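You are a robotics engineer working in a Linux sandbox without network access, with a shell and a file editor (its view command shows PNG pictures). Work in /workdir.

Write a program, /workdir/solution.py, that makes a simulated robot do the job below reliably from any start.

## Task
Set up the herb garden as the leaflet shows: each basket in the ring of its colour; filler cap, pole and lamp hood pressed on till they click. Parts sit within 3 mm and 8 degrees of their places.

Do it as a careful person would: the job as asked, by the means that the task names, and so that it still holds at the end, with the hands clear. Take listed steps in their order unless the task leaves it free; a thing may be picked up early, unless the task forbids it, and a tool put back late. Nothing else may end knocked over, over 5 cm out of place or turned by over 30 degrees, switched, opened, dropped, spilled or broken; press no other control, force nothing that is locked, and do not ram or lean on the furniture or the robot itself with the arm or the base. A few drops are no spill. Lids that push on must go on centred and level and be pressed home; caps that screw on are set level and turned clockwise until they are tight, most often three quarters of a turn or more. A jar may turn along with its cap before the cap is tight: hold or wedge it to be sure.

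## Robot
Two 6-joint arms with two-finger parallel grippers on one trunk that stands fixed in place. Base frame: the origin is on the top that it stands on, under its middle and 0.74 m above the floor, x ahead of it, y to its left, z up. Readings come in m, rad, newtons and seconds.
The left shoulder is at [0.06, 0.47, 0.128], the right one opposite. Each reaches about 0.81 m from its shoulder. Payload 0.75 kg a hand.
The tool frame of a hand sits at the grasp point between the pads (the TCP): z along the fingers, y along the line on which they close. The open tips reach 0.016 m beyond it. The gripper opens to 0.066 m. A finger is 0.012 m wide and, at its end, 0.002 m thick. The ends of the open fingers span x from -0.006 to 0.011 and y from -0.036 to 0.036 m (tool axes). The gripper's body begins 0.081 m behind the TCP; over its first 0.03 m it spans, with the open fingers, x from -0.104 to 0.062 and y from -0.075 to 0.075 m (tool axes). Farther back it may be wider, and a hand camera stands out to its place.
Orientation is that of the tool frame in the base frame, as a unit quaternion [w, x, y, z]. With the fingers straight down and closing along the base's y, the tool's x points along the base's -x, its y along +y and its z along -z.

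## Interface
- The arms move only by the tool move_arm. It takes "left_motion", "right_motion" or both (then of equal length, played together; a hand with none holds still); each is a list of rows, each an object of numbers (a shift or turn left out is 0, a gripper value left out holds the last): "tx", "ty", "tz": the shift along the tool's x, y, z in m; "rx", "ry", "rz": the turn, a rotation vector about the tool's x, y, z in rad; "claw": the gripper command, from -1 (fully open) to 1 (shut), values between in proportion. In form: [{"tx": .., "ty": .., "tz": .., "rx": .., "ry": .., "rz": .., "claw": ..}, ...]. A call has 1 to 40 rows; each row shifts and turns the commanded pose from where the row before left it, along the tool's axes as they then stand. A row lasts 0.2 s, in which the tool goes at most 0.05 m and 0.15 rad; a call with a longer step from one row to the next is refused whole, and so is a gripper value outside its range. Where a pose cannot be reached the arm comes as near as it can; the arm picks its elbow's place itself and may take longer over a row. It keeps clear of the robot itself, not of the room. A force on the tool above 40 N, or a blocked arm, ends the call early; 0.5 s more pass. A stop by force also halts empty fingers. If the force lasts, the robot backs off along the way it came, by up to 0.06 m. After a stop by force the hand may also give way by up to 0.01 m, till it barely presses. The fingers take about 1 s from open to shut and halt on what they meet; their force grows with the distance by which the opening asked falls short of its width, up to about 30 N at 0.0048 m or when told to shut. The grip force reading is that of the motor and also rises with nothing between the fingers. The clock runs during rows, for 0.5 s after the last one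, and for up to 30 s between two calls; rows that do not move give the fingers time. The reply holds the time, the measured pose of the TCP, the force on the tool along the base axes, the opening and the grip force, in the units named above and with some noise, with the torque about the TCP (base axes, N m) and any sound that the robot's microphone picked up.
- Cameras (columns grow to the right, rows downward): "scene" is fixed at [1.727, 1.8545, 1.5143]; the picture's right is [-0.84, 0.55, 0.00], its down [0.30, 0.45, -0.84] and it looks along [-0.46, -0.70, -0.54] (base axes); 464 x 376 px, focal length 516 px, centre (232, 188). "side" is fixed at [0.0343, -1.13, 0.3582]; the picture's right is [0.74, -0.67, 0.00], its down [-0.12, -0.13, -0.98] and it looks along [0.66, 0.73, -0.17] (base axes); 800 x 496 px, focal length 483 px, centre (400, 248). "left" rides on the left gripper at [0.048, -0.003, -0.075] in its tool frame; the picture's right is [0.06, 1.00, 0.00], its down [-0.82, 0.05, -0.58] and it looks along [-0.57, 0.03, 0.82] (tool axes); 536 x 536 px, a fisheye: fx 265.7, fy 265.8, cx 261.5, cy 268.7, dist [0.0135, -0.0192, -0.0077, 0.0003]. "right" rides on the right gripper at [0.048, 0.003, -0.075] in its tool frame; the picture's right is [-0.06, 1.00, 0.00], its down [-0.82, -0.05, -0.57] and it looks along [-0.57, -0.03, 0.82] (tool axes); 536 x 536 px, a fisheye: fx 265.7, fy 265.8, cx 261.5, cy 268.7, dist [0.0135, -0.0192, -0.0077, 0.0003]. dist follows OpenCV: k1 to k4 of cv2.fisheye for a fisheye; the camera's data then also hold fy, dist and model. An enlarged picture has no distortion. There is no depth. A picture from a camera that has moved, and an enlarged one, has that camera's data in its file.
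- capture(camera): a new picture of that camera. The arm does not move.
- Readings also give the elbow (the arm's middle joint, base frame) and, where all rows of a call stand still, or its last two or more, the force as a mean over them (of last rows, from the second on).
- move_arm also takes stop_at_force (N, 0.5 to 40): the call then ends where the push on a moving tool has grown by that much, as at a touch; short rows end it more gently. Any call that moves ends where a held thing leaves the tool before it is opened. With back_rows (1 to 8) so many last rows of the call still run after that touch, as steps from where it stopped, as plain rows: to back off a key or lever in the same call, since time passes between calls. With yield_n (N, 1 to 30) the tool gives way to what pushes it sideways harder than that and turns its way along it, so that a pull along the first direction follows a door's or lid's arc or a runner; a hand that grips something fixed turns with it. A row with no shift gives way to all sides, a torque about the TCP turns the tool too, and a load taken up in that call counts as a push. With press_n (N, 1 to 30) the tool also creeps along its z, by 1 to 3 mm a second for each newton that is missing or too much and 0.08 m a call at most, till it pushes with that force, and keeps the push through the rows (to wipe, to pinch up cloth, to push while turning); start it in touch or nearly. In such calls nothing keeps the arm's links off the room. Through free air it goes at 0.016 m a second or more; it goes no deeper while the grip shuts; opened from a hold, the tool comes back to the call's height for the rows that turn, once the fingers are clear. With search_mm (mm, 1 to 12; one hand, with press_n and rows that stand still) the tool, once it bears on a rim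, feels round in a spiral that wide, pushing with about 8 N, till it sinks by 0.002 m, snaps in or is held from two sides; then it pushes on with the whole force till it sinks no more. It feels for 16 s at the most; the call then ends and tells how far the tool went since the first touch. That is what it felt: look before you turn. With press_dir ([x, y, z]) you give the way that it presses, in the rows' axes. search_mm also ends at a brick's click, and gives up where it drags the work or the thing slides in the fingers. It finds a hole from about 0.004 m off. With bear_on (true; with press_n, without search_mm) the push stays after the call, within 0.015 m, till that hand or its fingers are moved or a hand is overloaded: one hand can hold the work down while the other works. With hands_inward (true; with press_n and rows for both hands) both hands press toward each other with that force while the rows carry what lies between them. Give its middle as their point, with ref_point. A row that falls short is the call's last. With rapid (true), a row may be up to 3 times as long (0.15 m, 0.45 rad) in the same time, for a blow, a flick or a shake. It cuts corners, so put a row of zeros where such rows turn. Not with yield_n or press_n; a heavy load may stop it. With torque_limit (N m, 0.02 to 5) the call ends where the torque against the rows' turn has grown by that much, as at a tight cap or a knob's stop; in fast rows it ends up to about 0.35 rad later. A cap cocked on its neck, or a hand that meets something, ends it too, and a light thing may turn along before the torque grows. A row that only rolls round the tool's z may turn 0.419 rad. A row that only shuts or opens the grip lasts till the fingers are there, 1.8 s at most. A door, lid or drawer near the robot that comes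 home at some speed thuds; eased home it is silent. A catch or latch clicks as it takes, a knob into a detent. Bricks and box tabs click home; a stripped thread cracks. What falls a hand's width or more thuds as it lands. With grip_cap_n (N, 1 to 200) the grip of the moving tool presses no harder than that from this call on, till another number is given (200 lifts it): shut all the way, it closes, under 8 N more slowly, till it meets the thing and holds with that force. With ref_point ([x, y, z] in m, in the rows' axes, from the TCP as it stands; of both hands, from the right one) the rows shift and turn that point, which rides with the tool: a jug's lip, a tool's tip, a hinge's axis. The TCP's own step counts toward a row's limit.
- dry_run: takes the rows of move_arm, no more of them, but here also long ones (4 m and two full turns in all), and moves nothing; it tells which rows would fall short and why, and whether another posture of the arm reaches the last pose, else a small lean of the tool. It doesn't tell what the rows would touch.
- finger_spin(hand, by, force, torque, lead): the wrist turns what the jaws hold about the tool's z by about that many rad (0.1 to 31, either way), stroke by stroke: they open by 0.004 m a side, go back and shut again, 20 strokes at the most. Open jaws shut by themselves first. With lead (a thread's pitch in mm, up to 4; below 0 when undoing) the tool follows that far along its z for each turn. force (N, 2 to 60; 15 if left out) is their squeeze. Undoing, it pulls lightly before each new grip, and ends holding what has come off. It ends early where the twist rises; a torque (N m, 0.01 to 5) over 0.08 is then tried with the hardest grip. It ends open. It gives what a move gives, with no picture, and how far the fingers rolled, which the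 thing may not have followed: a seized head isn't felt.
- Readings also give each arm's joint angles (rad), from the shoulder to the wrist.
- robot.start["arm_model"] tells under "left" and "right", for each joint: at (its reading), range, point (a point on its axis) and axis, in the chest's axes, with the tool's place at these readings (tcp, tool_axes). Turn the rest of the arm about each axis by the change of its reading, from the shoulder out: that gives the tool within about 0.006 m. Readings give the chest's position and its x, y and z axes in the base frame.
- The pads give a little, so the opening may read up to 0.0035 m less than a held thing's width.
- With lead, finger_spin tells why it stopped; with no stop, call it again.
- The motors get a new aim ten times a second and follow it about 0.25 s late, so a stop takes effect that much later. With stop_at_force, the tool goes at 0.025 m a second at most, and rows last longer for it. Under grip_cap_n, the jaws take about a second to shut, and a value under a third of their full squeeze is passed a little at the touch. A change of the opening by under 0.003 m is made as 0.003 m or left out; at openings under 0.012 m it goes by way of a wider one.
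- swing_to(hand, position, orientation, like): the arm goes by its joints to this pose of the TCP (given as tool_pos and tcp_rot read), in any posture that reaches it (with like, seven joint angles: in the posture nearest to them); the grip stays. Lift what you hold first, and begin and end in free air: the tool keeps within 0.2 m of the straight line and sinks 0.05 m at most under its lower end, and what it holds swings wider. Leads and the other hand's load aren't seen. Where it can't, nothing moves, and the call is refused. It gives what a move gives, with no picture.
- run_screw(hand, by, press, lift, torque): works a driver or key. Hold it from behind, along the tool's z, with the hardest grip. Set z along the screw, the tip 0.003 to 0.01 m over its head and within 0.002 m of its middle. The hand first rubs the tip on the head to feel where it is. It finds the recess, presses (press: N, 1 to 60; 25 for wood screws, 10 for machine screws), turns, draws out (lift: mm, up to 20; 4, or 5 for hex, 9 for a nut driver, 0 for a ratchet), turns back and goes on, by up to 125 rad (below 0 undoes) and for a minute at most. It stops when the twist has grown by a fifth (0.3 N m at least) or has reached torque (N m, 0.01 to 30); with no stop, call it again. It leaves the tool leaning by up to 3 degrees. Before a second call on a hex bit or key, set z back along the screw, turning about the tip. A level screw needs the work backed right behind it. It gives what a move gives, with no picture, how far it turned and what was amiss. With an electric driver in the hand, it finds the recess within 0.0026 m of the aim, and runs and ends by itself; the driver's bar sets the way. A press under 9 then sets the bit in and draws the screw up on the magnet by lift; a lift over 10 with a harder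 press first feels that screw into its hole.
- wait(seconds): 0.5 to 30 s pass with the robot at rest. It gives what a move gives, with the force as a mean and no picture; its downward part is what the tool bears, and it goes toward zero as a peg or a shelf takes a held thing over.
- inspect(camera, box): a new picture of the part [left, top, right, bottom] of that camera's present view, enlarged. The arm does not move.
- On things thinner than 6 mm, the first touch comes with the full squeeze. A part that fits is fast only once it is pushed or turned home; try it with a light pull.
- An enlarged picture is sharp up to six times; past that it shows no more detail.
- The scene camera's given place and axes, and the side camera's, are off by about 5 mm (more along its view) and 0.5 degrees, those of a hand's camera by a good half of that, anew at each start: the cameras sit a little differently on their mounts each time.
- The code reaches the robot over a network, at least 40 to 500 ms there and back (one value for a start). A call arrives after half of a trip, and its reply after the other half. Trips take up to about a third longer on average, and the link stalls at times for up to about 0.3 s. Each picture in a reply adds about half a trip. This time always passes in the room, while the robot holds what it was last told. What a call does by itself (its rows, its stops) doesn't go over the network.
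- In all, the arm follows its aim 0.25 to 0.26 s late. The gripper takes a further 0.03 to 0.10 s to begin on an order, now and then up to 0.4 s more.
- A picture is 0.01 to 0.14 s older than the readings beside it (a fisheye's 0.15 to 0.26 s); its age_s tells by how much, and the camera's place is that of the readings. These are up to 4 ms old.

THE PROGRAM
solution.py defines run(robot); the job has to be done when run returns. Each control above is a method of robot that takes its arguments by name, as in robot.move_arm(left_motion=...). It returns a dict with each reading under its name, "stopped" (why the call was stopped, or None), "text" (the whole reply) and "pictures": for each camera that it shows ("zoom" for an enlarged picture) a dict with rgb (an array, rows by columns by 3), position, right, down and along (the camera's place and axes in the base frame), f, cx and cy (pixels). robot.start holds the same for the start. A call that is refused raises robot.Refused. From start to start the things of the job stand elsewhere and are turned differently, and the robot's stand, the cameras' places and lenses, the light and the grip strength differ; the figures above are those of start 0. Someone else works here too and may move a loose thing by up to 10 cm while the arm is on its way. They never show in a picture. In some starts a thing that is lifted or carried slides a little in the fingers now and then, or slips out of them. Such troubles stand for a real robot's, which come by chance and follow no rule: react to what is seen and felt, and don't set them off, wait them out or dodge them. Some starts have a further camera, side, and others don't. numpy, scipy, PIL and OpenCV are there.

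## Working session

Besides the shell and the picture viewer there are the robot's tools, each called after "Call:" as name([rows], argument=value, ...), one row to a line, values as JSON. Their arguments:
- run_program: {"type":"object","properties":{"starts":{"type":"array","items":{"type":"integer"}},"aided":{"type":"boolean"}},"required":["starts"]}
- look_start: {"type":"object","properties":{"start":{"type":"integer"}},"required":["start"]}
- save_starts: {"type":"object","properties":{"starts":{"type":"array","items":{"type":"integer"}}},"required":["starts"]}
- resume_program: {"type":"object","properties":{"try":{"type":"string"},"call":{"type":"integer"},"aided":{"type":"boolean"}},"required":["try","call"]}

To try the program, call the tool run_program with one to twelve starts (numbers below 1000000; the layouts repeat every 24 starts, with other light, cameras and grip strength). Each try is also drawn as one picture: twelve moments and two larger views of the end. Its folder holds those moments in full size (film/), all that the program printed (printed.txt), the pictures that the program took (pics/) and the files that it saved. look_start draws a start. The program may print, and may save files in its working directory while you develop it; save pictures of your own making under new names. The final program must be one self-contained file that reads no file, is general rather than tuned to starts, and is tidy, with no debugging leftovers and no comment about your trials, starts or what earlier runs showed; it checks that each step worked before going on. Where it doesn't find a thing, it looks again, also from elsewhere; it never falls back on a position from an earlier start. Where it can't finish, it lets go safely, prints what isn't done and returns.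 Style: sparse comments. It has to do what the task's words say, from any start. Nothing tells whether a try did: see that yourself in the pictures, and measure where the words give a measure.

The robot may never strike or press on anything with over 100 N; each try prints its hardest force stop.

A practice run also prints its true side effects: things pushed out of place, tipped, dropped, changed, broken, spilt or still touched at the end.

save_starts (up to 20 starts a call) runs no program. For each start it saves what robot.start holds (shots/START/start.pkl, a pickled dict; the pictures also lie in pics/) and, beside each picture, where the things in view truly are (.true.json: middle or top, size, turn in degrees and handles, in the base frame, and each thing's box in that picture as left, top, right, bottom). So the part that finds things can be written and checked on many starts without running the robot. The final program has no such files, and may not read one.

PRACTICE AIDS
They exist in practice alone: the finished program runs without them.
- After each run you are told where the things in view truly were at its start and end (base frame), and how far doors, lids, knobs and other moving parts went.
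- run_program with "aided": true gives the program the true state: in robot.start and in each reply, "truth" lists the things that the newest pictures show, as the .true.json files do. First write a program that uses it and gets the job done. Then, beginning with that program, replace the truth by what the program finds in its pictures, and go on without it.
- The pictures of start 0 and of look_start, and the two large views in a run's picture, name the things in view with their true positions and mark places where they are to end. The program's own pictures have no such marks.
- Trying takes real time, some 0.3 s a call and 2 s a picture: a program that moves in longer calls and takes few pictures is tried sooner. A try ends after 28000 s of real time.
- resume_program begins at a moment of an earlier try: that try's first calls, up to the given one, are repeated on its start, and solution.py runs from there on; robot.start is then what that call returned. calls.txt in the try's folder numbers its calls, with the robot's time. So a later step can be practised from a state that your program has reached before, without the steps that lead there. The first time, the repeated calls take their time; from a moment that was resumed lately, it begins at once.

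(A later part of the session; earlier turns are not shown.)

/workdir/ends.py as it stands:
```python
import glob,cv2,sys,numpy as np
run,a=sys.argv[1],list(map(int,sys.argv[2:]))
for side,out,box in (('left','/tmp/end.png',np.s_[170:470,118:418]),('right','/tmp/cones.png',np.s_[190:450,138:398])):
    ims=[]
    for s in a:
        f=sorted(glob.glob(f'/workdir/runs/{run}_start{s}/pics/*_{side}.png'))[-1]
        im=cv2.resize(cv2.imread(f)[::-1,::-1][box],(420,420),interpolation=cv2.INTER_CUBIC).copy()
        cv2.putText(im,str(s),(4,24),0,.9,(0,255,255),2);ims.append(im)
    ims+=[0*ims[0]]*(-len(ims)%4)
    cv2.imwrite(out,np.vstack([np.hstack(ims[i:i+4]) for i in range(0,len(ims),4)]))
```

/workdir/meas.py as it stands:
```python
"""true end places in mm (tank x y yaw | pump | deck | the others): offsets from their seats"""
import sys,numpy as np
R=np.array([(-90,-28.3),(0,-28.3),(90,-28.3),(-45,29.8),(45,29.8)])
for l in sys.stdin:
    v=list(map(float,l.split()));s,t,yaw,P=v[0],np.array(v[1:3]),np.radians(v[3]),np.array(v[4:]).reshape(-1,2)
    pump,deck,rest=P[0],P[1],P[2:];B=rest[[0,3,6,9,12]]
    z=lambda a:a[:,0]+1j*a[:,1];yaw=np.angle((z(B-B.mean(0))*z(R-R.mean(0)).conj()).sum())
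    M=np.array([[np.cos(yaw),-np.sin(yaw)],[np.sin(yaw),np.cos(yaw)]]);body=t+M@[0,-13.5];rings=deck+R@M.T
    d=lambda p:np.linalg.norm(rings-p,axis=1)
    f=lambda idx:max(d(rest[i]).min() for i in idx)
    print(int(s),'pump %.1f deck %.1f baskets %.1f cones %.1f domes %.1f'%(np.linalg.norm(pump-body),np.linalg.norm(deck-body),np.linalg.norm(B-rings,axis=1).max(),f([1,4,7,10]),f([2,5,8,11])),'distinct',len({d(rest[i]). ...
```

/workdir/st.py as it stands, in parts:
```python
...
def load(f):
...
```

View /tmp/cones.png

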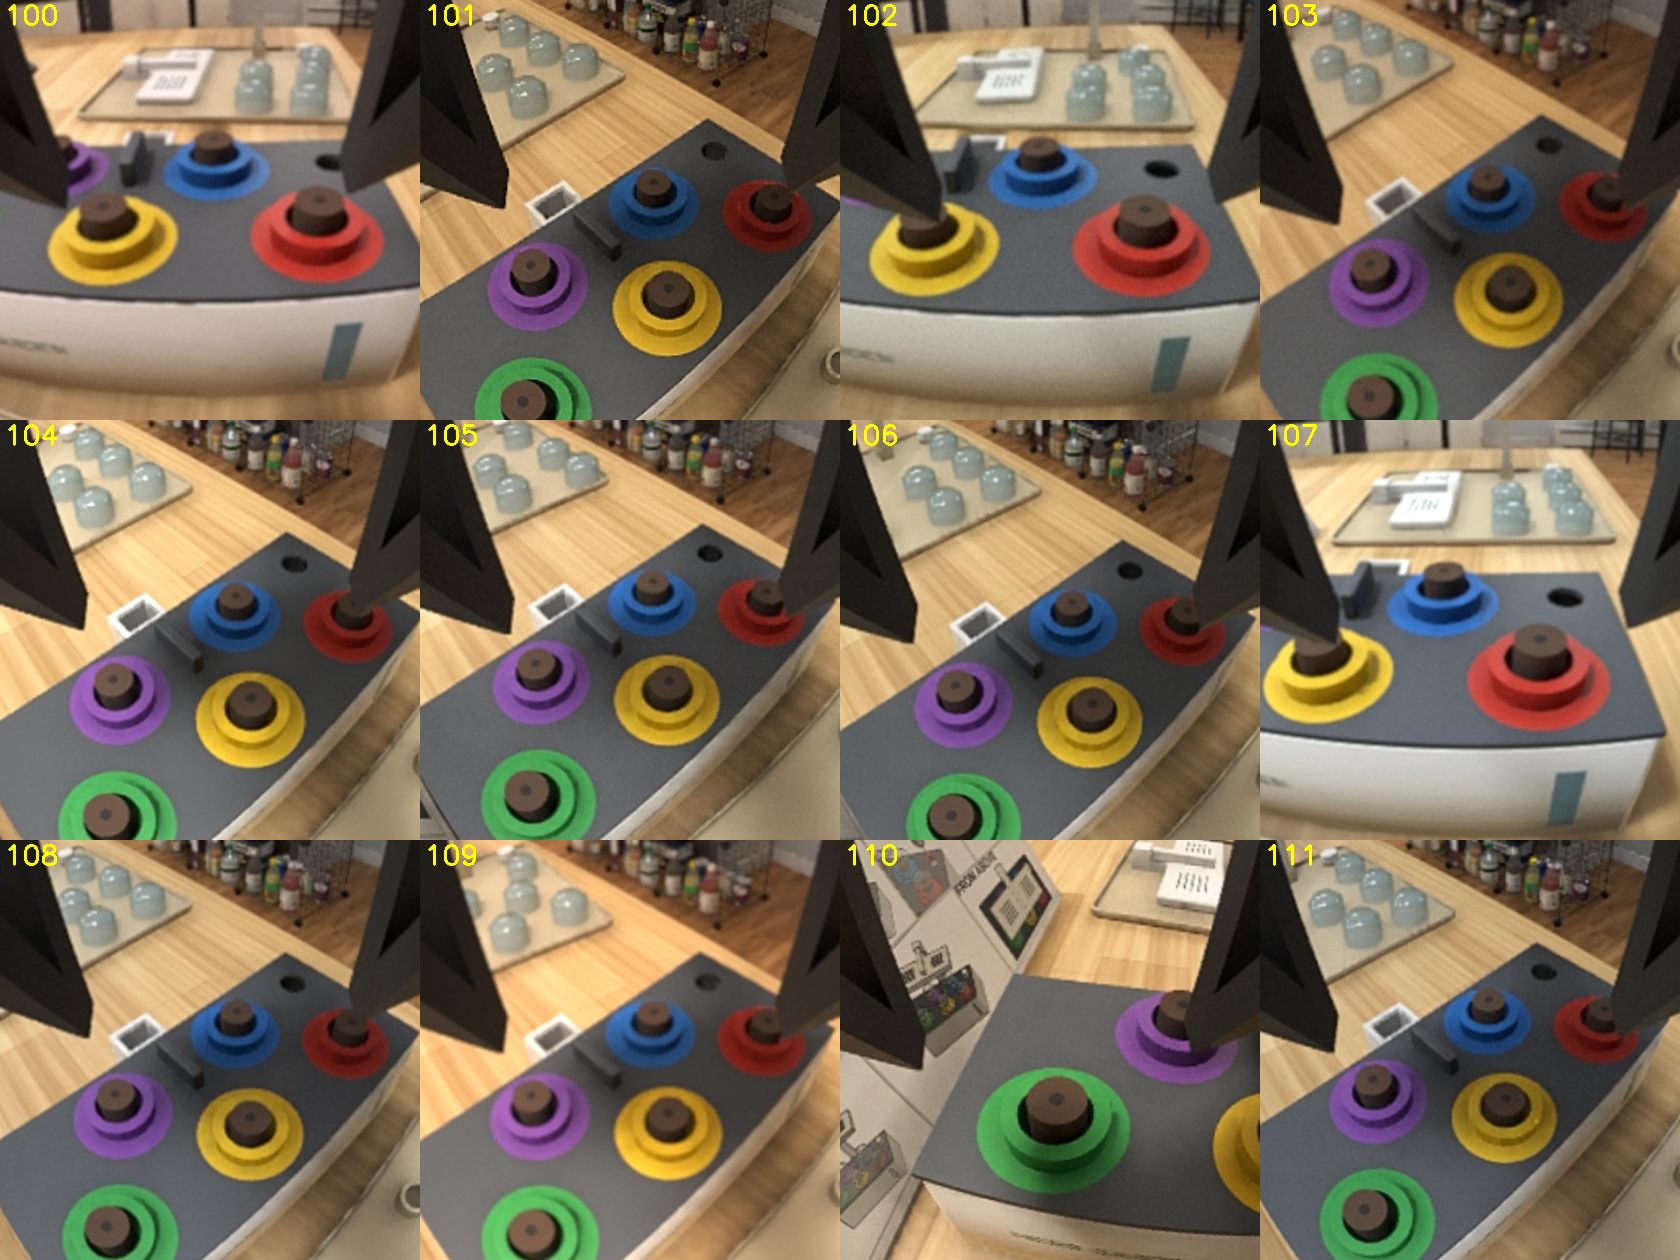

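Call:
run_program(starts=[112,113,114,115,116,117,118,119,120,121,122,123], aided=false)

```text
start 112: the program ran to its end; ended at 1149 s after 803 calls; force stops 0; side effects: none; picture: runs/027_start112/film.png
truly, at the start (base frame, m): herb garden tank middle [0.473, 0.118, 0.038], turned 99.0 degrees; water pump middle [0.5, 0.468, 0.025], turned 151.0 degrees; grow deck middle [0.401, -0.22, 0.018], turned 89.0 degrees; green seed basket middle [0.606, -0.224, 0.026], turned 89.0 degrees; peat cone middle [0.604, -0.282, 0.029], turned 89.0 degrees; sprouting dome middle [0.588, 0.33, 0.021], turned -3.0 degrees; yellow seed basket middle [0.53, -0.28, 0.026], turned 89.0 degrees; peat cone middle [0.552, -0.232, 0.029], turned 93.0 degrees; sprouting dome middle [0.599, 0.406, 0.021], turned 91.0 degrees; red seed basket middle [0.603, -0.34, 0.026], turned 89.0 degrees; peat cone middle [0.55, -0.329, 0.029], turned -58.0 degrees; sprouting dome middle [0.579, 0.483, 0.021], turned -167.0 degrees; purple seed basket middle [0.638, -0.106, 0.026], turned 8.0 degrees; peat cone middle [0.5, -0.214, 0.029], turned -177.0 degrees; sprouting dome middle [0.525, 0.329, 0.021], turned 91.0 degrees; blue seed basket middle [0.498, -0.148, 0.026], turned -177.0 degrees
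truly, at the end (base frame, m): herb garden tank middle [0.438, 0.151, 0.038], turned -1.0 degrees; water pump middle [0.437, 0.137, 0.025], turned -1.0 degrees; grow deck middle [0.439, 0.138, 0.081], turned -1.0 degrees; green seed basket middle [0.349, 0.111, 0.067], turned 159.0 degrees; peat cone middle [0.528, 0.106, 0.073], turned 121.0 degrees; sprouting dome middle [0.485, 0.167, 0.096], turned -76.0 degrees; yellow seed basket middle [0.437, 0.11, 0.067], turned 70.0 degrees; peat cone middle [0.437, 0.111, 0.073], turned 112.0 degrees; sprouting dome middle [0.396, 0.168, 0.096], turned 58.0 degrees; red seed basket middle [0.529, 0.107, 0.067], turned 166.0 degrees; peat cone middle [0.349, 0.11, 0.073], turned -8.0 degrees; sprouting dome middle [0.349, 0.109, 0.096], turned 143.0 degrees; purple seed basket middle [0.395, 0.168, 0.067], turned 77.0 degrees; peat cone middle [0.395, 0.167, 0.073], turned -148.0 degrees; sprouting dome middle [0.437, 0.11, 0.096], turned 68.0 degrees; blue seed basket middle [0.485, 0.167, 0.067], turned -129.0 degrees
The herb garden is set up; filler cap, pole and lamp hood have clicked.

start 113: the program ran to its end; ended at 1074 s after 849 calls; force stops 0; side effects: none; picture: runs/027_start113/film.png
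truly, at the start (base frame, m): herb garden tank middle [0.502, 0.084, 0.038], turned 4.0 degrees; water pump middle [0.524, 0.432, 0.025], turned -159.0 degrees; grow deck middle [0.414, -0.23, 0.018], turned 93.0 degrees; green seed basket middle [0.619, -0.221, 0.026], turned 93.0 degrees; peat cone middle [0.621, -0.278, 0.029], turned 93.0 degrees; sprouting dome middle [0.624, 0.294, 0.021], turned 92.0 degrees; yellow seed basket middle [0.546, -0.282, 0.026], turned 93.0 degrees; peat cone middle [0.616, -0.163, 0.029], turned 93.0 degrees; sprouting dome middle [0.621, 0.369, 0.021], turned 92.0 degrees; red seed basket middle [0.624, -0.336, 0.026], turned 93.0 degrees; peat cone middle [0.549, -0.34, 0.029], turned 93.0 degrees; sprouting dome middle [0.618, 0.444, 0.021], turned 92.0 degrees; purple seed basket middle [0.613, -0.105, 0.026], turned 93.0 degrees; peat cone middle [0.505, -0.223, 0.029], turned -18.0 degrees; sprouting dome middle [0.549, 0.291, 0.021], turned 92.0 degrees; blue seed basket middle [0.541, -0.166, 0.026], turned 93.0 degrees
truly, at the end (base frame, m): herb garden tank middle [0.436, 0.154, 0.038], turned -1.0 degrees; water pump middle [0.437, 0.14, 0.025], turned -1.0 degrees; grow deck middle [0.437, 0.14, 0.081], turned -1.0 degrees; green seed basket middle [0.348, 0.113, 0.067], turned 149.0 degrees; peat cone middle [0.526, 0.11, 0.073], turned 119.0 degrees; sprouting dome middle [0.393, 0.17, 0.096], turned 68.0 degrees; yellow seed basket middle [0.437, 0.111, 0.067], turned 165.0 degrees; peat cone middle [0.481, 0.17, 0.073], turned 97.0 degrees; sprouting dome middle [0.347, 0.112, 0.096], turned 68.0 degrees; red seed basket middle [0.526, 0.11, 0.067], turned 91.0 degrees; peat cone middle [0.436, 0.111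, 0.073], turned 119.0 degrees; sprouting dome middle [0.482, 0.168, 0.096], turned 81.0 degrees; purple seed basket middle [0.392, 0.171, 0.067], turned 159.0 degrees; peat cone middle [0.392, 0.171, 0.073], turned 15.0 degrees; sprouting dome middle [0.526, 0.109, 0.096], turned 61.0 degrees; blue seed basket middle [0.482, 0.169, 0.067], turned 91.0 degrees
The herb garden is set up; filler cap, pole and lamp hood have clicked.

start 114: the program ran to its end; ended at 1118 s after 817 calls; force stops 0; side effects: none; picture: runs/027_start114/film.png
truly, at the start (base frame, m): herb garden tank middle [0.521, 0.128, 0.038], turned -177.0 degrees; water pump middle [0.533, 0.434, 0.025], turned 94.0 degrees; grow deck middle [0.405, -0.225, 0.018], turned 90.0 degrees; green seed basket middle [0.61, -0.225, 0.026], turned 90.0 degrees; peat cone middle [0.61, -0.283, 0.029], turned 90.0 degrees; sprouting dome middle [0.65, 0.307, 0.021], turned 169.0 degrees; yellow seed basket middle [0.535, -0.283, 0.026], turned 90.0 degrees; peat cone middle [0.61, -0.167, 0.029], turned 90.0 degrees; sprouting dome middle [0.614, 0.37, 0.021], turned 94.0 degrees; red seed basket middle [0.61, -0.341, 0.026], turned 90.0 degrees; peat cone middle [0.496, -0.346, 0.029], turned 65.0 degrees; sprouting dome middle [0.608, 0.445, 0.021], turned 94.0 degrees; purple seed basket middle [0.61, -0.109, 0.026], turned 90.0 degrees; peat cone middle [0.493, -0.219, 0.029], turned -97.0 degrees; sprouting dome middle [0.544, 0.29, 0.021], turned 94.0 degrees; blue seed basket middle [0.535, -0.167, 0.026], turned 90.0 degrees
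truly, at the end (base frame, m): herb garden tank middle [0.438, 0.145, 0.038], turned -2.0 degrees; water pump middle [0.437, 0.131, 0.025], turned -2.0 degrees; grow deck middle [0.438, 0.131, 0.081], turned -2.0 degrees; green seed basket middle [0.347, 0.106, 0.067], turned 85.0 degrees; peat cone middle [0.482, 0.159, 0.073], turned 119.0 degrees; sprouting dome middle [0.395, 0.162, 0.096], turned 155.0 degrees; yellow seed basket middle [0.436, 0.103, 0.067], turned 133.0 degrees; peat cone middle [0.348, 0.107, 0.073], turned 115.0 degrees; sprouting dome middle [0.347, 0.107, 0.096], turned 38.0 degrees; red seed basket middle [0.527, 0.099, 0.067], turned 150.0 degrees; peat cone middle [0.437, 0.102, 0.073], turned 99.0 degrees; sprouting dome middle [0.436, 0.102, 0.096], turned 2.0 degrees; purple seed basket middle [0.394, 0.163, 0.067], turned -173.0 degrees; peat cone middle [0.394, 0.162, 0.073], turned -76.0 degrees; sprouting dome middle [0.483, 0.159, 0.096], turned 66.0 degrees; blue seed basket middle [0.483, 0.159, 0.067], turned 88.0 degrees
The herb garden is set up; filler cap, pole and lamp hood have clicked.

start 115: the program ran to its end; ended at 1129 s after 848 calls; force stops 0; side effects: none; picture: runs/027_start115/film.png
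truly, at the start (base frame, m): herb garden tank middle [0.49, 0.116, 0.038], turned -27.0 degrees; water pump middle [0.528, 0.497, 0.025], turned -175.0 degrees; grow deck middle [0.412, -0.205, 0.018], turned 85.0 degrees; green seed basket middle [0.616, -0.224, 0.026], turned 85.0 degrees; peat cone middle [0.611, -0.282, 0.029], turned 85.0 degrees; sprouting dome middle [0.611, 0.315, 0.021], turned 90.0 degrees; yellow seed basket middle [0.536, -0.275, 0.026], turned 85.0 degrees; peat cone middle [0.639, -0.064, 0.025], turned 98.0 degrees; sprouting dome middle [0.627, 0.383, 0.021], turned -89.0 degrees; red seed basket middle [0.605, -0.339, 0.026], turned 85.0 degrees; peat cone middle [0.531, -0.333, 0.029], turned 85.0 degrees; sprouting dome middle [0.612, 0.465, 0.021], turned 90.0 degrees; purple seed basket middle [0.652, -0.121, 0.026], turned -102.0 degrees; peat cone middle [0.51, -0.217, 0.029], turned -132.0 degrees; sprouting dome middle [0.536, 0.316, 0.021], turned 90.0 degrees; blue seed basket middle [0.547, -0.159, 0.026], turned 85.0 degrees
truly, at the end (base frame, m): herb garden tank middle [0.434, 0.157, 0.038], turned 0.0 degrees; water pump middle [0.434, 0.143, 0.025], turned 0.0 degrees; grow deck middle [0.435, 0.144, 0.081], turned 0.0 degrees; green seed basket middle [0.345, 0.116, 0.067], turned 152.0 degrees; peat cone middle [0.39, 0.175, 0.073], turned 128.0 degrees; sprouting dome middle [0.39, 0.174, 0.096], turned 56.0 degrees; yellow seed basket middle [0.435, 0.116, 0.067], turned 112.0 degrees; peat cone middle [0.525, 0.114, 0.073], turned 105.0 degrees; sprouting dome middle [0.346, 0.117, 0.096], turned -83.0 degrees; red seed basket middle [0.525, 0.114, 0.067], turned 130.0 degrees; peat cone middle [0.345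, 0.116, 0.073], turned 126.0 degrees; sprouting dome middle [0.482, 0.175, 0.096], turned 45.0 degrees; purple seed basket middle [0.391, 0.174, 0.067], turned -68.0 degrees; peat cone middle [0.435, 0.117, 0.073], turned -119.0 degrees; sprouting dome middle [0.435, 0.117, 0.096], turned 44.0 degrees; blue seed basket middle [0.481, 0.175, 0.067], turned 92.0 degrees
The herb garden is set up; filler cap, pole and lamp hood have clicked.

start 116: the program ran to its end; ended at 1136 s after 844 calls; force stops 0; side effects: none; picture: runs/027_start116/film.png
truly, at the start (base frame, m): herb garden tank middle [0.488, 0.078, 0.038], turned -32.0 degrees; water pump middle [0.539, 0.441, 0.025], turned 87.0 degrees; grow deck middle [0.405, -0.225, 0.018], turned 90.0 degrees; green seed basket middle [0.61, -0.225, 0.026], turned 90.0 degrees; peat cone middle [0.61, -0.283, 0.029], turned 90.0 degrees; sprouting dome middle [0.605, 0.292, 0.021], turned 87.0 degrees; yellow seed basket middle [0.535, -0.283, 0.026], turned 90.0 degrees; peat cone middle [0.596, -0.152, 0.029], turned 100.0 degrees; sprouting dome middle [0.617, 0.382, 0.021], turned 176.0 degrees; red seed basket middle [0.61, -0.341, 0.026], turned 90.0 degrees; peat cone middle [0.535, -0.341, 0.029], turned 90.0 degrees; sprouting dome middle [0.614, 0.441, 0.021], turned 87.0 degrees; purple seed basket middle [0.61, -0.109, 0.026], turned 90.0 degrees; peat cone middle [0.504, -0.221, 0.029], turned 104.0 degrees; sprouting dome middle [0.531, 0.296, 0.021], turned 87.0 degrees; blue seed basket middle [0.506, -0.161, 0.026], turned 103.0 degrees
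truly, at the end (base frame, m): herb garden tank middle [0.431, 0.153, 0.038], turned 0.0 degrees; water pump middle [0.432, 0.139, 0.025], turned 0.0 degrees; grow deck middle [0.432, 0.14, 0.081], turned 0.0 degrees; green seed basket middle [0.342, 0.112, 0.067], turned 179.0 degrees; peat cone middle [0.521, 0.11, 0.073], turned 122.0 degrees; sprouting dome middle [0.522, 0.11, 0.096], turned 64.0 degrees; yellow seed basket middle [0.431, 0.112, 0.067], turned 88.0 degrees; peat cone middle [0.341, 0.113, 0.073], turned 134.0 degrees; sprouting dome middle [0.388, 0.17, 0.096], turned 134.0 degrees; red seed basket middle [0.521, 0.11, 0.067], turned 134.0 degrees; peat cone middle [0.387, 0.172, 0.073], turned 138.0 degrees; sprouting dome middle [0.343, 0.112, 0.096], turned 101.0 degrees; purple seed basket middle [0.387, 0.171, 0.067], turned 95.0 degrees; peat cone middle [0.432, 0.112, 0.073], turned 123.0 degrees; sprouting dome middle [0.477, 0.169, 0.096], turned 60.0 degrees; blue seed basket middle [0.477, 0.169, 0.067], turned 151.0 degrees
Trying again: the tank is not where it was.
The herb garden is set up; filler cap, pole and lamp hood have clicked.

start 117: the program ran to its end; ended at 1086 s after 870 calls; force stops 0; side effects: none; picture: runs/027_start117/film.png
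truly, at the start (base frame, m): herb garden tank middle [0.476, 0.12, 0.038], turned 14.0 degrees; water pump middle [0.505, 0.475, 0.025], turned -151.0 degrees; grow deck middle [0.411, -0.225, 0.018], turned 90.0 degrees; green seed basket middle [0.616, -0.223, 0.026], turned 90.0 degrees; peat cone middle [0.639, -0.288, 0.029], turned -73.0 degrees; sprouting dome middle [0.611, 0.331, 0.021], turned -7.0 degrees; yellow seed basket middle [0.541, -0.282, 0.026], turned 90.0 degrees; peat cone middle [0.594, -0.156, 0.029], turned -66.0 degrees; sprouting dome middle [0.597, 0.394, 0.021], turned 91.0 degrees; red seed basket middle [0.617, -0.339, 0.026], turned 90.0 degrees; peat cone middle [0.542, -0.34, 0.029], turned 90.0 degrees; sprouting dome middle [0.596, 0.469, 0.021], turned 91.0 degrees; purple seed basket middle [0.643, -0.089, 0.026], turned -125.0 degrees; peat cone middle [0.541, -0.224, 0.029], turned 90.0 degrees; sprouting dome middle [0.523, 0.318, 0.021], turned 91.0 degrees; blue seed basket middle [0.54, -0.166, 0.026], turned 90.0 degrees
truly, at the end (base frame, m): herb garden tank middle [0.439, 0.15, 0.038], turned -1.0 degrees; water pump middle [0.438, 0.136, 0.025], turned -1.0 degrees; grow deck middle [0.439, 0.137, 0.081], turned -2.0 degrees; green seed basket middle [0.349, 0.11, 0.067], turned 115.0 degrees; peat cone middle [0.349, 0.111, 0.073], turned -27.0 degrees; sprouting dome middle [0.396, 0.168, 0.096], turned -37.0 degrees; yellow seed basket middle [0.438, 0.109, 0.067], turned 91.0 degrees; peat cone middle [0.485, 0.164, 0.073], turned -46.0 degrees; sprouting dome middle [0.35, 0.111, 0.096], turned 79.0 degrees; red seed basket middle [0.529, 0.106, 0.067], turned 135.0 degrees; peat cone middle [0.396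, 0.168, 0.073], turned 133.0 degrees; sprouting dome middle [0.529, 0.105, 0.096], turned 43.0 degrees; purple seed basket middle [0.395, 0.168, 0.067], turned -59.0 degrees; peat cone middle [0.438, 0.109, 0.073], turned 108.0 degrees; sprouting dome middle [0.437, 0.109, 0.096], turned 75.0 degrees; blue seed basket middle [0.485, 0.165, 0.067], turned 149.0 degrees
Trying again: the pump has slipped.
Trying again: the left arm was stopped: stopped in row 4 (left hand): the held thing left the tool; the commanded pose is now the measured one.
The herb garden is set up; filler cap, pole and lamp hood have clicked.

start 118: the program ran to its end; ended at 1078 s after 871 calls; force stops 0; side effects: none; picture: runs/027_start118/film.png
truly, at the start (base frame, m): herb garden tank middle [0.482, 0.1, 0.038], turned 75.0 degrees; water pump middle [0.52, 0.466, 0.025], turned 94.0 degrees; grow deck middle [0.405, -0.225, 0.018], turned 90.0 degrees; green seed basket middle [0.61, -0.225, 0.026], turned 90.0 degrees; peat cone middle [0.61, -0.283, 0.029], turned 90.0 degrees; sprouting dome middle [0.605, 0.326, 0.021], turned 94.0 degrees; yellow seed basket middle [0.535, -0.283, 0.026], turned 90.0 degrees; peat cone middle [0.587, -0.144, 0.029], turned 9.0 degrees; sprouting dome middle [0.6, 0.401, 0.021], turned 94.0 degrees; red seed basket middle [0.64, -0.341, 0.026], turned -64.0 degrees; peat cone middle [0.513, -0.347, 0.029], turned 89.0 degrees; sprouting dome middle [0.591, 0.49, 0.021], turned 3.0 degrees; purple seed basket middle [0.638, -0.112, 0.026], turned 116.0 degrees; peat cone middle [0.535, -0.225, 0.029], turned 90.0 degrees; sprouting dome middle [0.521, 0.321, 0.021], turned -155.0 degrees; blue seed basket middle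 [0.535, -0.167, 0.026], turned 90.0 degrees
truly, at the end (base frame, m): herb garden tank middle [0.432, 0.152, 0.038], turned 0.0 degrees; water pump middle [0.432, 0.138, 0.025], turned 0.0 degrees; grow deck middle [0.432, 0.139, 0.081], turned -1.0 degrees; green seed basket middle [0.343, 0.112, 0.067], turned 149.0 degrees; peat cone middle [0.521, 0.109, 0.073], turned 120.0 degrees; sprouting dome middle [0.387, 0.17, 0.096], turned 22.0 degrees; yellow seed basket middle [0.431, 0.112, 0.067], turned 122.0 degrees; peat cone middle [0.431, 0.113, 0.073], turned -1.0 degrees; sprouting dome middle [0.477, 0.168, 0.096], turned 76.0 degrees; red seed basket middle [0.522, 0.11, 0.067], turned -4.0 degrees; peat cone middle [0.387, 0.169, 0.073], turned 137.0 degrees; sprouting dome middle [0.343, 0.111, 0.096], turned -15.0 degrees; purple seed basket middle [0.387, 0.17, 0.067], turned -155.0 degrees; peat cone middle [0.477, 0.168, 0.073], turned 89.0 degrees; sprouting dome middle [0.43, 0.111, 0.096], turned 174.0 degrees; blue seed basket middle [0.478, 0.168, 0.067], turned 157.0 degrees
Trying again: the tank is not where it was.
Trying again: the right arm was stopped: stopped in row 4 (right hand): the held thing left the tool; the commanded pose is now the measured one.
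The herb garden is set up; filler cap, pole and lamp hood have clicked.

start 119: the program ran to its end; ended at 1007 s after 830 calls; force stops 0; side effects: none; picture: runs/027_start119/film.png
truly, at the start (base frame, m): herb garden tank middle [0.528, 0.101, 0.038], turned -68.0 degrees; water pump middle [0.547, 0.479, 0.025], turned -91.0 degrees; grow deck middle [0.405, -0.225, 0.018], turned 90.0 degrees; green seed basket middle [0.61, -0.225, 0.026], turned 90.0 degrees; peat cone middle [0.61, -0.283, 0.029], turned 90.0 degrees; sprouting dome middle [0.61, 0.315, 0.021], turned 90.0 degrees; yellow seed basket middle [0.535, -0.283, 0.026], turned 90.0 degrees; peat cone middle [0.583, -0.176, 0.029], turned 110.0 degrees; sprouting dome middle [0.61, 0.39, 0.021], turned 90.0 degrees; red seed basket middle [0.61, -0.341, 0.026], turned 90.0 degrees; peat cone middle [0.535, -0.341, 0.029], turned 90.0 degrees; sprouting dome middle [0.61, 0.465, 0.021], turned 90.0 degrees; purple seed basket middle [0.61, -0.109, 0.026], turned 90.0 degrees; peat cone middle [0.501, -0.227, 0.029], turned 115.0 degrees; sprouting dome middle [0.535, 0.315, 0.021], turned 90.0 degrees; blue seed basket middle [0.535, -0.167, 0.026], turned 90.0 degrees
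truly, at the end (base frame, m): herb garden tank middle [0.432, 0.146, 0.038], turned -1.0 degrees; grow deck middle [0.433, 0.133, 0.081], turned -1.0 degrees; green seed basket middle [0.342, 0.106, 0.067], turned 133.0 degrees; peat cone middle [0.388, 0.163, 0.073], turned 136.0 degrees; sprouting dome middle [0.389, 0.163, 0.096], turned 63.0 degrees; yellow seed basket middle [0.433, 0.104, 0.067], turned 104.0 degrees; peat cone middle [0.521, 0.101, 0.073], turned 123.0 degrees; sprouting dome middle [0.342, 0.107, 0.096], turned 78.0 degrees; red seed basket middle [0.522, 0.102, 0.067], turned 150.0 degrees; peat cone middle [0.342, 0.107, 0.073], turned 134.0 degrees; sprouting dome middle [0.521, 0.102, 0.096], turned 46.0 degrees; purple seed basket middle [0.388, 0.163, 0.067], turned 128.0 degrees; peat cone middle [0.433, 0.105, 0.073], turned 131.0 degrees; sprouting dome middle [0.434, 0.104, 0.096], turned 87.0 degrees; blue seed basket middle [0.478, 0.162, 0.067], turned 119.0 degrees; peat cone middle [0.477, 0.162, 0.073], turned 95.0 degrees
The herb garden is set up; filler cap, pole and lamp hood have clicked.

start 120: the program ran to its end; ended at 1107 s after 949 calls; force stops 0; side effects: none; picture: runs/027_start120/film.png
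truly, at the start (base frame, m): herb garden tank middle [0.483, 0.097, 0.038], turned 138.0 degrees; water pump middle [0.5, 0.461, 0.025], turned -176.0 degrees; grow deck middle [0.422, -0.233, 0.018], turned 94.0 degrees; green seed basket middle [0.626, -0.22, 0.026], turned 94.0 degrees; peat cone middle [0.63, -0.277, 0.029], turned 94.0 degrees; sprouting dome middle [0.612, 0.309, 0.021], turned 92.0 degrees; yellow seed basket middle [0.555, -0.282, 0.026], turned 94.0 degrees; peat cone middle [0.583, -0.164, 0.029], turned -58.0 degrees; sprouting dome middle [0.609, 0.384, 0.021], turned 92.0 degrees; red seed basket middle [0.633, -0.335, 0.026], turned 94.0 degrees; peat cone middle [0.559, -0.34, 0.029], turned 94.0 degrees; sprouting dome middle [0.607, 0.459, 0.021], turned 92.0 degrees; purple seed basket middle [0.619, -0.104, 0.026], turned 94.0 degrees; peat cone middle [0.519, -0.237, 0.029], turned 109.0 degrees; sprouting dome middle [0.537, 0.307, 0.021], turned 92.0 degrees; blue seed basket middle [0.514, -0.172, 0.026], turned -57.0 degrees
truly, at the end (base frame, m): herb garden tank middle [0.436, 0.158, 0.038], turned -2.0 degrees; water pump middle [0.436, 0.144, 0.025], turned -2.0 degrees; grow deck middle [0.437, 0.144, 0.081], turned -2.0 degrees; green seed basket middle [0.345, 0.12, 0.067], turned -167.0 degrees; peat cone middle [0.484, 0.173, 0.073], turned 119.0 degrees; sprouting dome middle [0.393, 0.175, 0.096], turned 53.0 degrees; yellow seed basket middle [0.435, 0.116, 0.067], turned 176.0 degrees; peat cone middle [0.434, 0.115, 0.073], turned -49.0 degrees; sprouting dome middle [0.345, 0.121, 0.096], turned 72.0 degrees; red seed basket middle [0.526, 0.112, 0.067], turned 139.0 degrees; peat cone middle [0.393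, 0.175, 0.073], turned 121.0 degrees; sprouting dome middle [0.436, 0.115, 0.096], turned 50.0 degrees; purple seed basket middle [0.392, 0.175, 0.067], turned 116.0 degrees; peat cone middle [0.346, 0.119, 0.073], turned 117.0 degrees; sprouting dome middle [0.483, 0.173, 0.096], turned 61.0 degrees; blue seed basket middle [0.484, 0.173, 0.067], turned -19.0 degrees
Trying again: the dome is not where it was.
Trying again: the pole has slipped.
The herb garden is set up; filler cap, pole and lamp hood have clicked.

start 121: the program ran to its end; ended at 1015 s after 845 calls; force stops 0; side effects: none; picture: runs/027_start121/film.png
truly, at the start (base frame, m): herb garden tank middle [0.502, 0.09, 0.038], turned 147.0 degrees; water pump middle [0.536, 0.472, 0.025], turned 86.0 degrees; grow deck middle [0.405, -0.225, 0.018], turned 90.0 degrees; green seed basket middle [0.61, -0.225, 0.026], turned 90.0 degrees; peat cone middle [0.644, -0.292, 0.029], turned 67.0 degrees; sprouting dome middle [0.6, 0.322, 0.021], turned 86.0 degrees; yellow seed basket middle [0.535, -0.283, 0.026], turned 90.0 degrees; sprouting dome middle [0.606, 0.396, 0.021], turned 86.0 degrees; red seed basket middle [0.61, -0.341, 0.026], turned 90.0 degrees; sprouting dome middle [0.614, 0.461, 0.021], turned -113.0 degrees; purple seed basket middle [0.61, -0.109, 0.026], turned 90.0 degrees; blue seed basket middle [0.535, -0.167, 0.026], turned 90.0 degrees; peat cone middle [0.535, -0.109, 0.029], turned 90.0 degrees; lamp pole middle [0.542, 0.549, 0.084], turned 86.0 degrees; grow lamp hood middle [0.402, 0.447, 0.019], turned 86.0 degrees; dome tray middle [0.489, 0.44, 0.013], turned 86.0 degrees
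truly, at the end (base frame, m): herb garden tank middle [0.434, 0.155, 0.038], turned 0.0 degrees; water pump middle [0.434, 0.141, 0.025], turned 0.0 degrees; grow deck middle [0.435, 0.141, 0.081], turned 0.0 degrees; green seed basket middle [0.344, 0.112, 0.067], turned 115.0 degrees; peat cone middle [0.478, 0.171, 0.073], turned 117.0 degrees; sprouting dome middle [0.389, 0.169, 0.096], turned 55.0 degrees; yellow seed basket middle [0.434, 0.113, 0.067], turned 107.0 degrees; peat cone middle [0.344, 0.112, 0.073], turned 113.0 degrees; sprouting dome middle [0.48, 0.17, 0.096], turned -1.0 degrees; red seed basket middle [0.524, 0.113, 0.067], turned 152.0 degrees; peat cone middle [0.39, 0.17, 0.073], turned 135.0 degrees; sprouting dome middle [0.344, 0.112, 0.096], turned -154.0 degrees; purple seed basket middle [0.389, 0.169, 0.067], turned 159.0 degrees; peat cone middle [0.433, 0.113, 0.073], turned 93.0 degrees; sprouting dome middle [0.525, 0.113, 0.096], turned 64.0 degrees; blue seed basket middle [0.479, 0.171, 0.067], turned 151.0 degrees
Trying again: the tank is not where it was.
The herb garden is set up; filler cap, pole and lamp hood have clicked.

start 122: the program ran to its end; ended at 1196 s after 832 calls; force stops 0; side effects: none; picture: runs/027_start122/film.png
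truly, at the start (base frame, m): herb garden tank middle [0.502, 0.111, 0.038], turned -174.0 degrees; water pump middle [0.512, 0.448, 0.025], turned 175.0 degrees; grow deck middle [0.415, -0.226, 0.018], turned 91.0 degrees; green seed basket middle [0.62, -0.222, 0.026], turned 91.0 degrees; peat cone middle [0.605, -0.292, 0.029], turned 121.0 degrees; sprouting dome middle [0.618, 0.302, 0.021], turned 92.0 degrees; yellow seed basket middle [0.546, -0.281, 0.026], turned 91.0 degrees; peat cone middle [0.589, -0.157, 0.029], turned 44.0 degrees; sprouting dome middle [0.616, 0.377, 0.021], turned 92.0 degrees; red seed basket middle [0.595, -0.337, 0.026], turned 175.0 degrees; peat cone middle [0.547, -0.339, 0.029], turned 91.0 degrees; sprouting dome middle [0.613, 0.452, 0.021], turned 92.0 degrees; purple seed basket middle [0.618, -0.106, 0.026], turned 91.0 degrees; peat cone middle [0.545, -0.223, 0.029], turned 91.0 degrees; sprouting dome middle [0.553, 0.303, 0.021], turned 84.0 degrees; blue seed basket middle [0.518, -0.162, 0.026], turned -60.0 degrees
truly, at the end (base frame, m): herb garden tank middle [0.426, 0.15, 0.038], turned 0.0 degrees; water pump middle [0.427, 0.136, 0.025], turned 0.0 degrees; grow deck middle [0.427, 0.137, 0.081], turned 0.0 degrees; green seed basket middle [0.338, 0.108, 0.067], turned -179.0 degrees; peat cone middle [0.427, 0.109, 0.073], turned 151.0 degrees; sprouting dome middle [0.382, 0.167, 0.096], turned 69.0 degrees; yellow seed basket middle [0.427, 0.109, 0.067], turned 96.0 degrees; peat cone middle [0.338, 0.108, 0.073], turned 75.0 degrees; sprouting dome middle [0.338, 0.11, 0.096], turned 69.0 degrees; red seed basket middle [0.517, 0.108, 0.067], turned -155.0 degrees; peat cone middle [0.518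, 0.107, 0.073], turned 119.0 degrees; sprouting dome middle [0.471, 0.167, 0.096], turned 39.0 degrees; purple seed basket middle [0.381, 0.168, 0.067], turned 129.0 degrees; peat cone middle [0.472, 0.166, 0.073], turned 109.0 degrees; sprouting dome middle [0.427, 0.11, 0.096], turned 51.0 degrees; blue seed basket middle [0.472, 0.166, 0.067], turned -31.0 degrees
Trying again: the tank is not where it was.
The herb garden is set up; filler cap, pole and lamp hood have clicked.

start 123: the program ran to its end; ended at 1183 s after 872 calls; force stops 0; side effects: none; picture: runs/027_start123/film.png
truly, at the start (base frame, m): herb garden tank middle [0.505, 0.134, 0.038], turned -10.0 degrees; water pump middle [0.538, 0.474, 0.025], turned 88.0 degrees; grow deck middle [0.423, -0.219, 0.018], turned 89.0 degrees; green seed basket middle [0.628, -0.222, 0.026], turned 89.0 degrees; sprouting dome middle [0.607, 0.326, 0.021], turned 88.0 degrees; yellow seed basket middle [0.552, -0.279, 0.026], turned 89.0 degrees; sprouting dome middle [0.61, 0.401, 0.021], turned 88.0 degrees; red seed basket middle [0.626, -0.338, 0.026], turned 89.0 degrees; sprouting dome middle [0.621, 0.47, 0.021], turned -71.0 degrees; purple seed basket middle [0.629, -0.106, 0.026], turned 89.0 degrees; sprouting dome middle [0.532, 0.329, 0.021], turned 88.0 degrees; blue seed basket middle [0.553, -0.163, 0.026], turned 89.0 degrees; sprouting dome middle [0.547, 0.409, 0.021], turned 176.0 degrees; filler cap middle [0.616, 0.546, 0.015], turned 88.0 degrees; lamp pole middle [0.541, 0.551, 0.084], turned 88.0 degrees; grow lamp hood middle [0.405, 0.444, 0.019], turned 88.0 degrees
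truly, at the end (base frame, m): herb garden tank middle [0.437, 0.15, 0.038], turned 0.0 degrees; water pump middle [0.437, 0.137, 0.025], turned -1.0 degrees; grow deck middle [0.438, 0.136, 0.081], turned -1.0 degrees; green seed basket middle [0.348, 0.108, 0.067], turned 132.0 degrees; peat cone middle [0.527, 0.108, 0.073], turned 120.0 degrees; sprouting dome middle [0.393, 0.167, 0.096], turned 49.0 degrees; yellow seed basket middle [0.437, 0.109, 0.067], turned 92.0 degrees; peat cone middle [0.348, 0.107, 0.073], turned 114.0 degrees; sprouting dome middle [0.483, 0.167, 0.096], turned 14.0 degrees; red seed basket middle [0.528, 0.107, 0.067], turned 133.0 degrees; peat cone middle [0.438, 0.109, 0.073], turned 120.0 degrees; sprouting dome middle [0.347, 0.109, 0.096], turned -114.0 degrees; purple seed basket middle [0.392, 0.167, 0.067], turned 176.0 degrees; peat cone middle [0.392, 0.167, 0.073], turned 127.0 degrees; sprouting dome middle [0.438, 0.109, 0.096], turned 47.0 degrees; blue seed basket middle [0.483, 0.166, 0.067], turned 152.0 degrees
Trying again: the tank is not where it was.
The herb garden is set up; filler cap, pole and lamp hood have clicked.
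```

```bash
cd /workdir && python3 meas.py <<'E'
112 438 151 -1 437 137 439 138 349 111 528 106 485 167 437 110 437 111 396 168 529 107 349 110 349 109 395 168 395 167 437 110 485 167
113 436 154 -1 437 140 437 140 348 113 526 110 393 170 437 111 481 170 347 112 526 110 436 111 482 168 392 171 392 171 526 109 482 169
114 438 145 -2 437 131 438 131 347 106 482 159 395 162 436 103 348 107 347 107 527 99 437 102 436 102 394 163 394 162 483 159 483 159
115 434 157 0 434 143 435 144 345 116 390 175 390 174 435 116 525 114 346 117 525 114 345 116 482 175 391 174 435 117 435 117 481 175
116 431 153 0 432 139 432 140 342 112 521 110 522 110 431 112 341 113 388 170 521 110 387 172 343 112 387 171 432 112 477 169 477 169
117 439 150 -1 438 136 439 137 349 110 349 111 396 168 438 109 485 164 350 111 529 106 396 168 529 105 395 168 438 109 437 109 485 165
118 432 152 0 432 138 432 139 343 112 521 109 387 170 431 112 431 113 477 168 522 110 387 169 343 111 387 170 477 168 430 111 478 168
119 432 146 -1 nan nan 433 133 342 106 388 163 389 163 433 104 521 101 342 107 522 102 342 107 521 102 388 163 433 105 434 104 478 162
120 436 158 -2 436 144 437 144 345 120 484 173 393 175 435 116 434 115 345 121 526 112 393 175 436 115 392 175 346 119 483 173 484 173
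121 434 155 0 434 141 435 141 344 112 478 171 389 169 434 113 344 112 480 170 524 113 390 170 344 112 389 169 433 113 525 113 479 171
122 426 150 0 427 136 427 137 338 108 427 109 382 167 427 109 338 108 338 110 517 108 518 107 471 167 381 168 472 166 427 110 472 166
123 437 150 0 437 137 438 136 348 108 527 108 393 167 437 109 348 107 483 167 528 107 438 109 347 109 392 167 392 167 438 109 483 166
E
python3 ends.py 027 $(seq 112 123); python3 - <<'E'
import glob,cv2,json,numpy as np
ims=[]
for run,s in [('026',s) for s in (100,102,107,110)]+[('027',s) for s in range(112,124)]:
    F=sorted(glob.glob(f'/workdir/runs/{run}_start{s}/pics/*_right.png'))[-4:]
    f=max(F,key=lambda f:json.load(open(f[:-4]+'.json'))['position'][2])
    im=cv2.resize(cv2.imread(f)[::-1,::-1][210:480,133:403],(400,400),interpolation=cv2.INTER_CUBIC).copy()
    cv2.putText(im,str(s),(4,24),0,.9,(0,255,255),2);ims.append(im)
cv2.imwrite('/tmp/cones.png',np.vstack([np.hstack(ims[i:i+4]) for i in range(0,16,4)]))
E
ls runs/027_start119/pics | grep png | sed -n 14,34p | tr '\n' ' '; head -3 runs/027_start117/calls.txt; grep -v "move_arm$\|wait$\|swing_to$\|capture$" runs/027_start11[78]/calls.txt | head
```

```text
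112 pump 0.9 deck 1.4 baskets 1.4 cones 1.9 domes 2.7 distinct 4 4
113 pump 1.3 deck 1.3 baskets 1.4 cones 1.7 domes 1.5 distinct 4 4
114 pump 0.7 deck 0.7 baskets 1.1 cones 2.1 domes 1.2 distinct 4 4
115 pump 0.5 deck 1.2 baskets 1.7 cones 1.3 domes 2.4 distinct 4 4
116 pump 1.3 deck 1.3 baskets 0.9 cones 1.7 domes 1.6 distinct 4 4
117 pump 0.8 deck 0.6 baskets 1.1 cones 1.7 domes 1.7 distinct 4 4
118 pump 0.5 deck 0.5 baskets 1.4 cones 2.4 domes 1.7 distinct 4 4
119 pump nan deck 1.3 baskets 1.1 cones 2.5 domes 1.8 distinct 4 4
120 pump 0.8 deck 1.6 baskets 1.4 cones 2.0 domes 1.9 distinct 4 4
121 pump 0.5 deck 1.0 baskets 1.7 cones 2.2 domes 1.7 distinct 4 4
122 pump 1.1 deck 1.1 baskets 1.5 cones 1.9 domes 1.6 distinct 4 4
123 pump 0.5 deck 1.2 baskets 1.6 cones 1.5 domes 1.4 distinct 4 4
053_left.png 057_left.png 062_left.png 067_left.png 072_left.png 076_left.png 092_left.png 096_left.png 100_left.png 105_left.png 111_left.png 115_left.png 125_left.png 129_left.png 135_left.png 138_left.png 152_left.png 159_right.png 162_right.png 166_right.png 172_right.png 1 0.8 s swing_to
2 3.4 s move_arm
3 4.2 s swing_to
```

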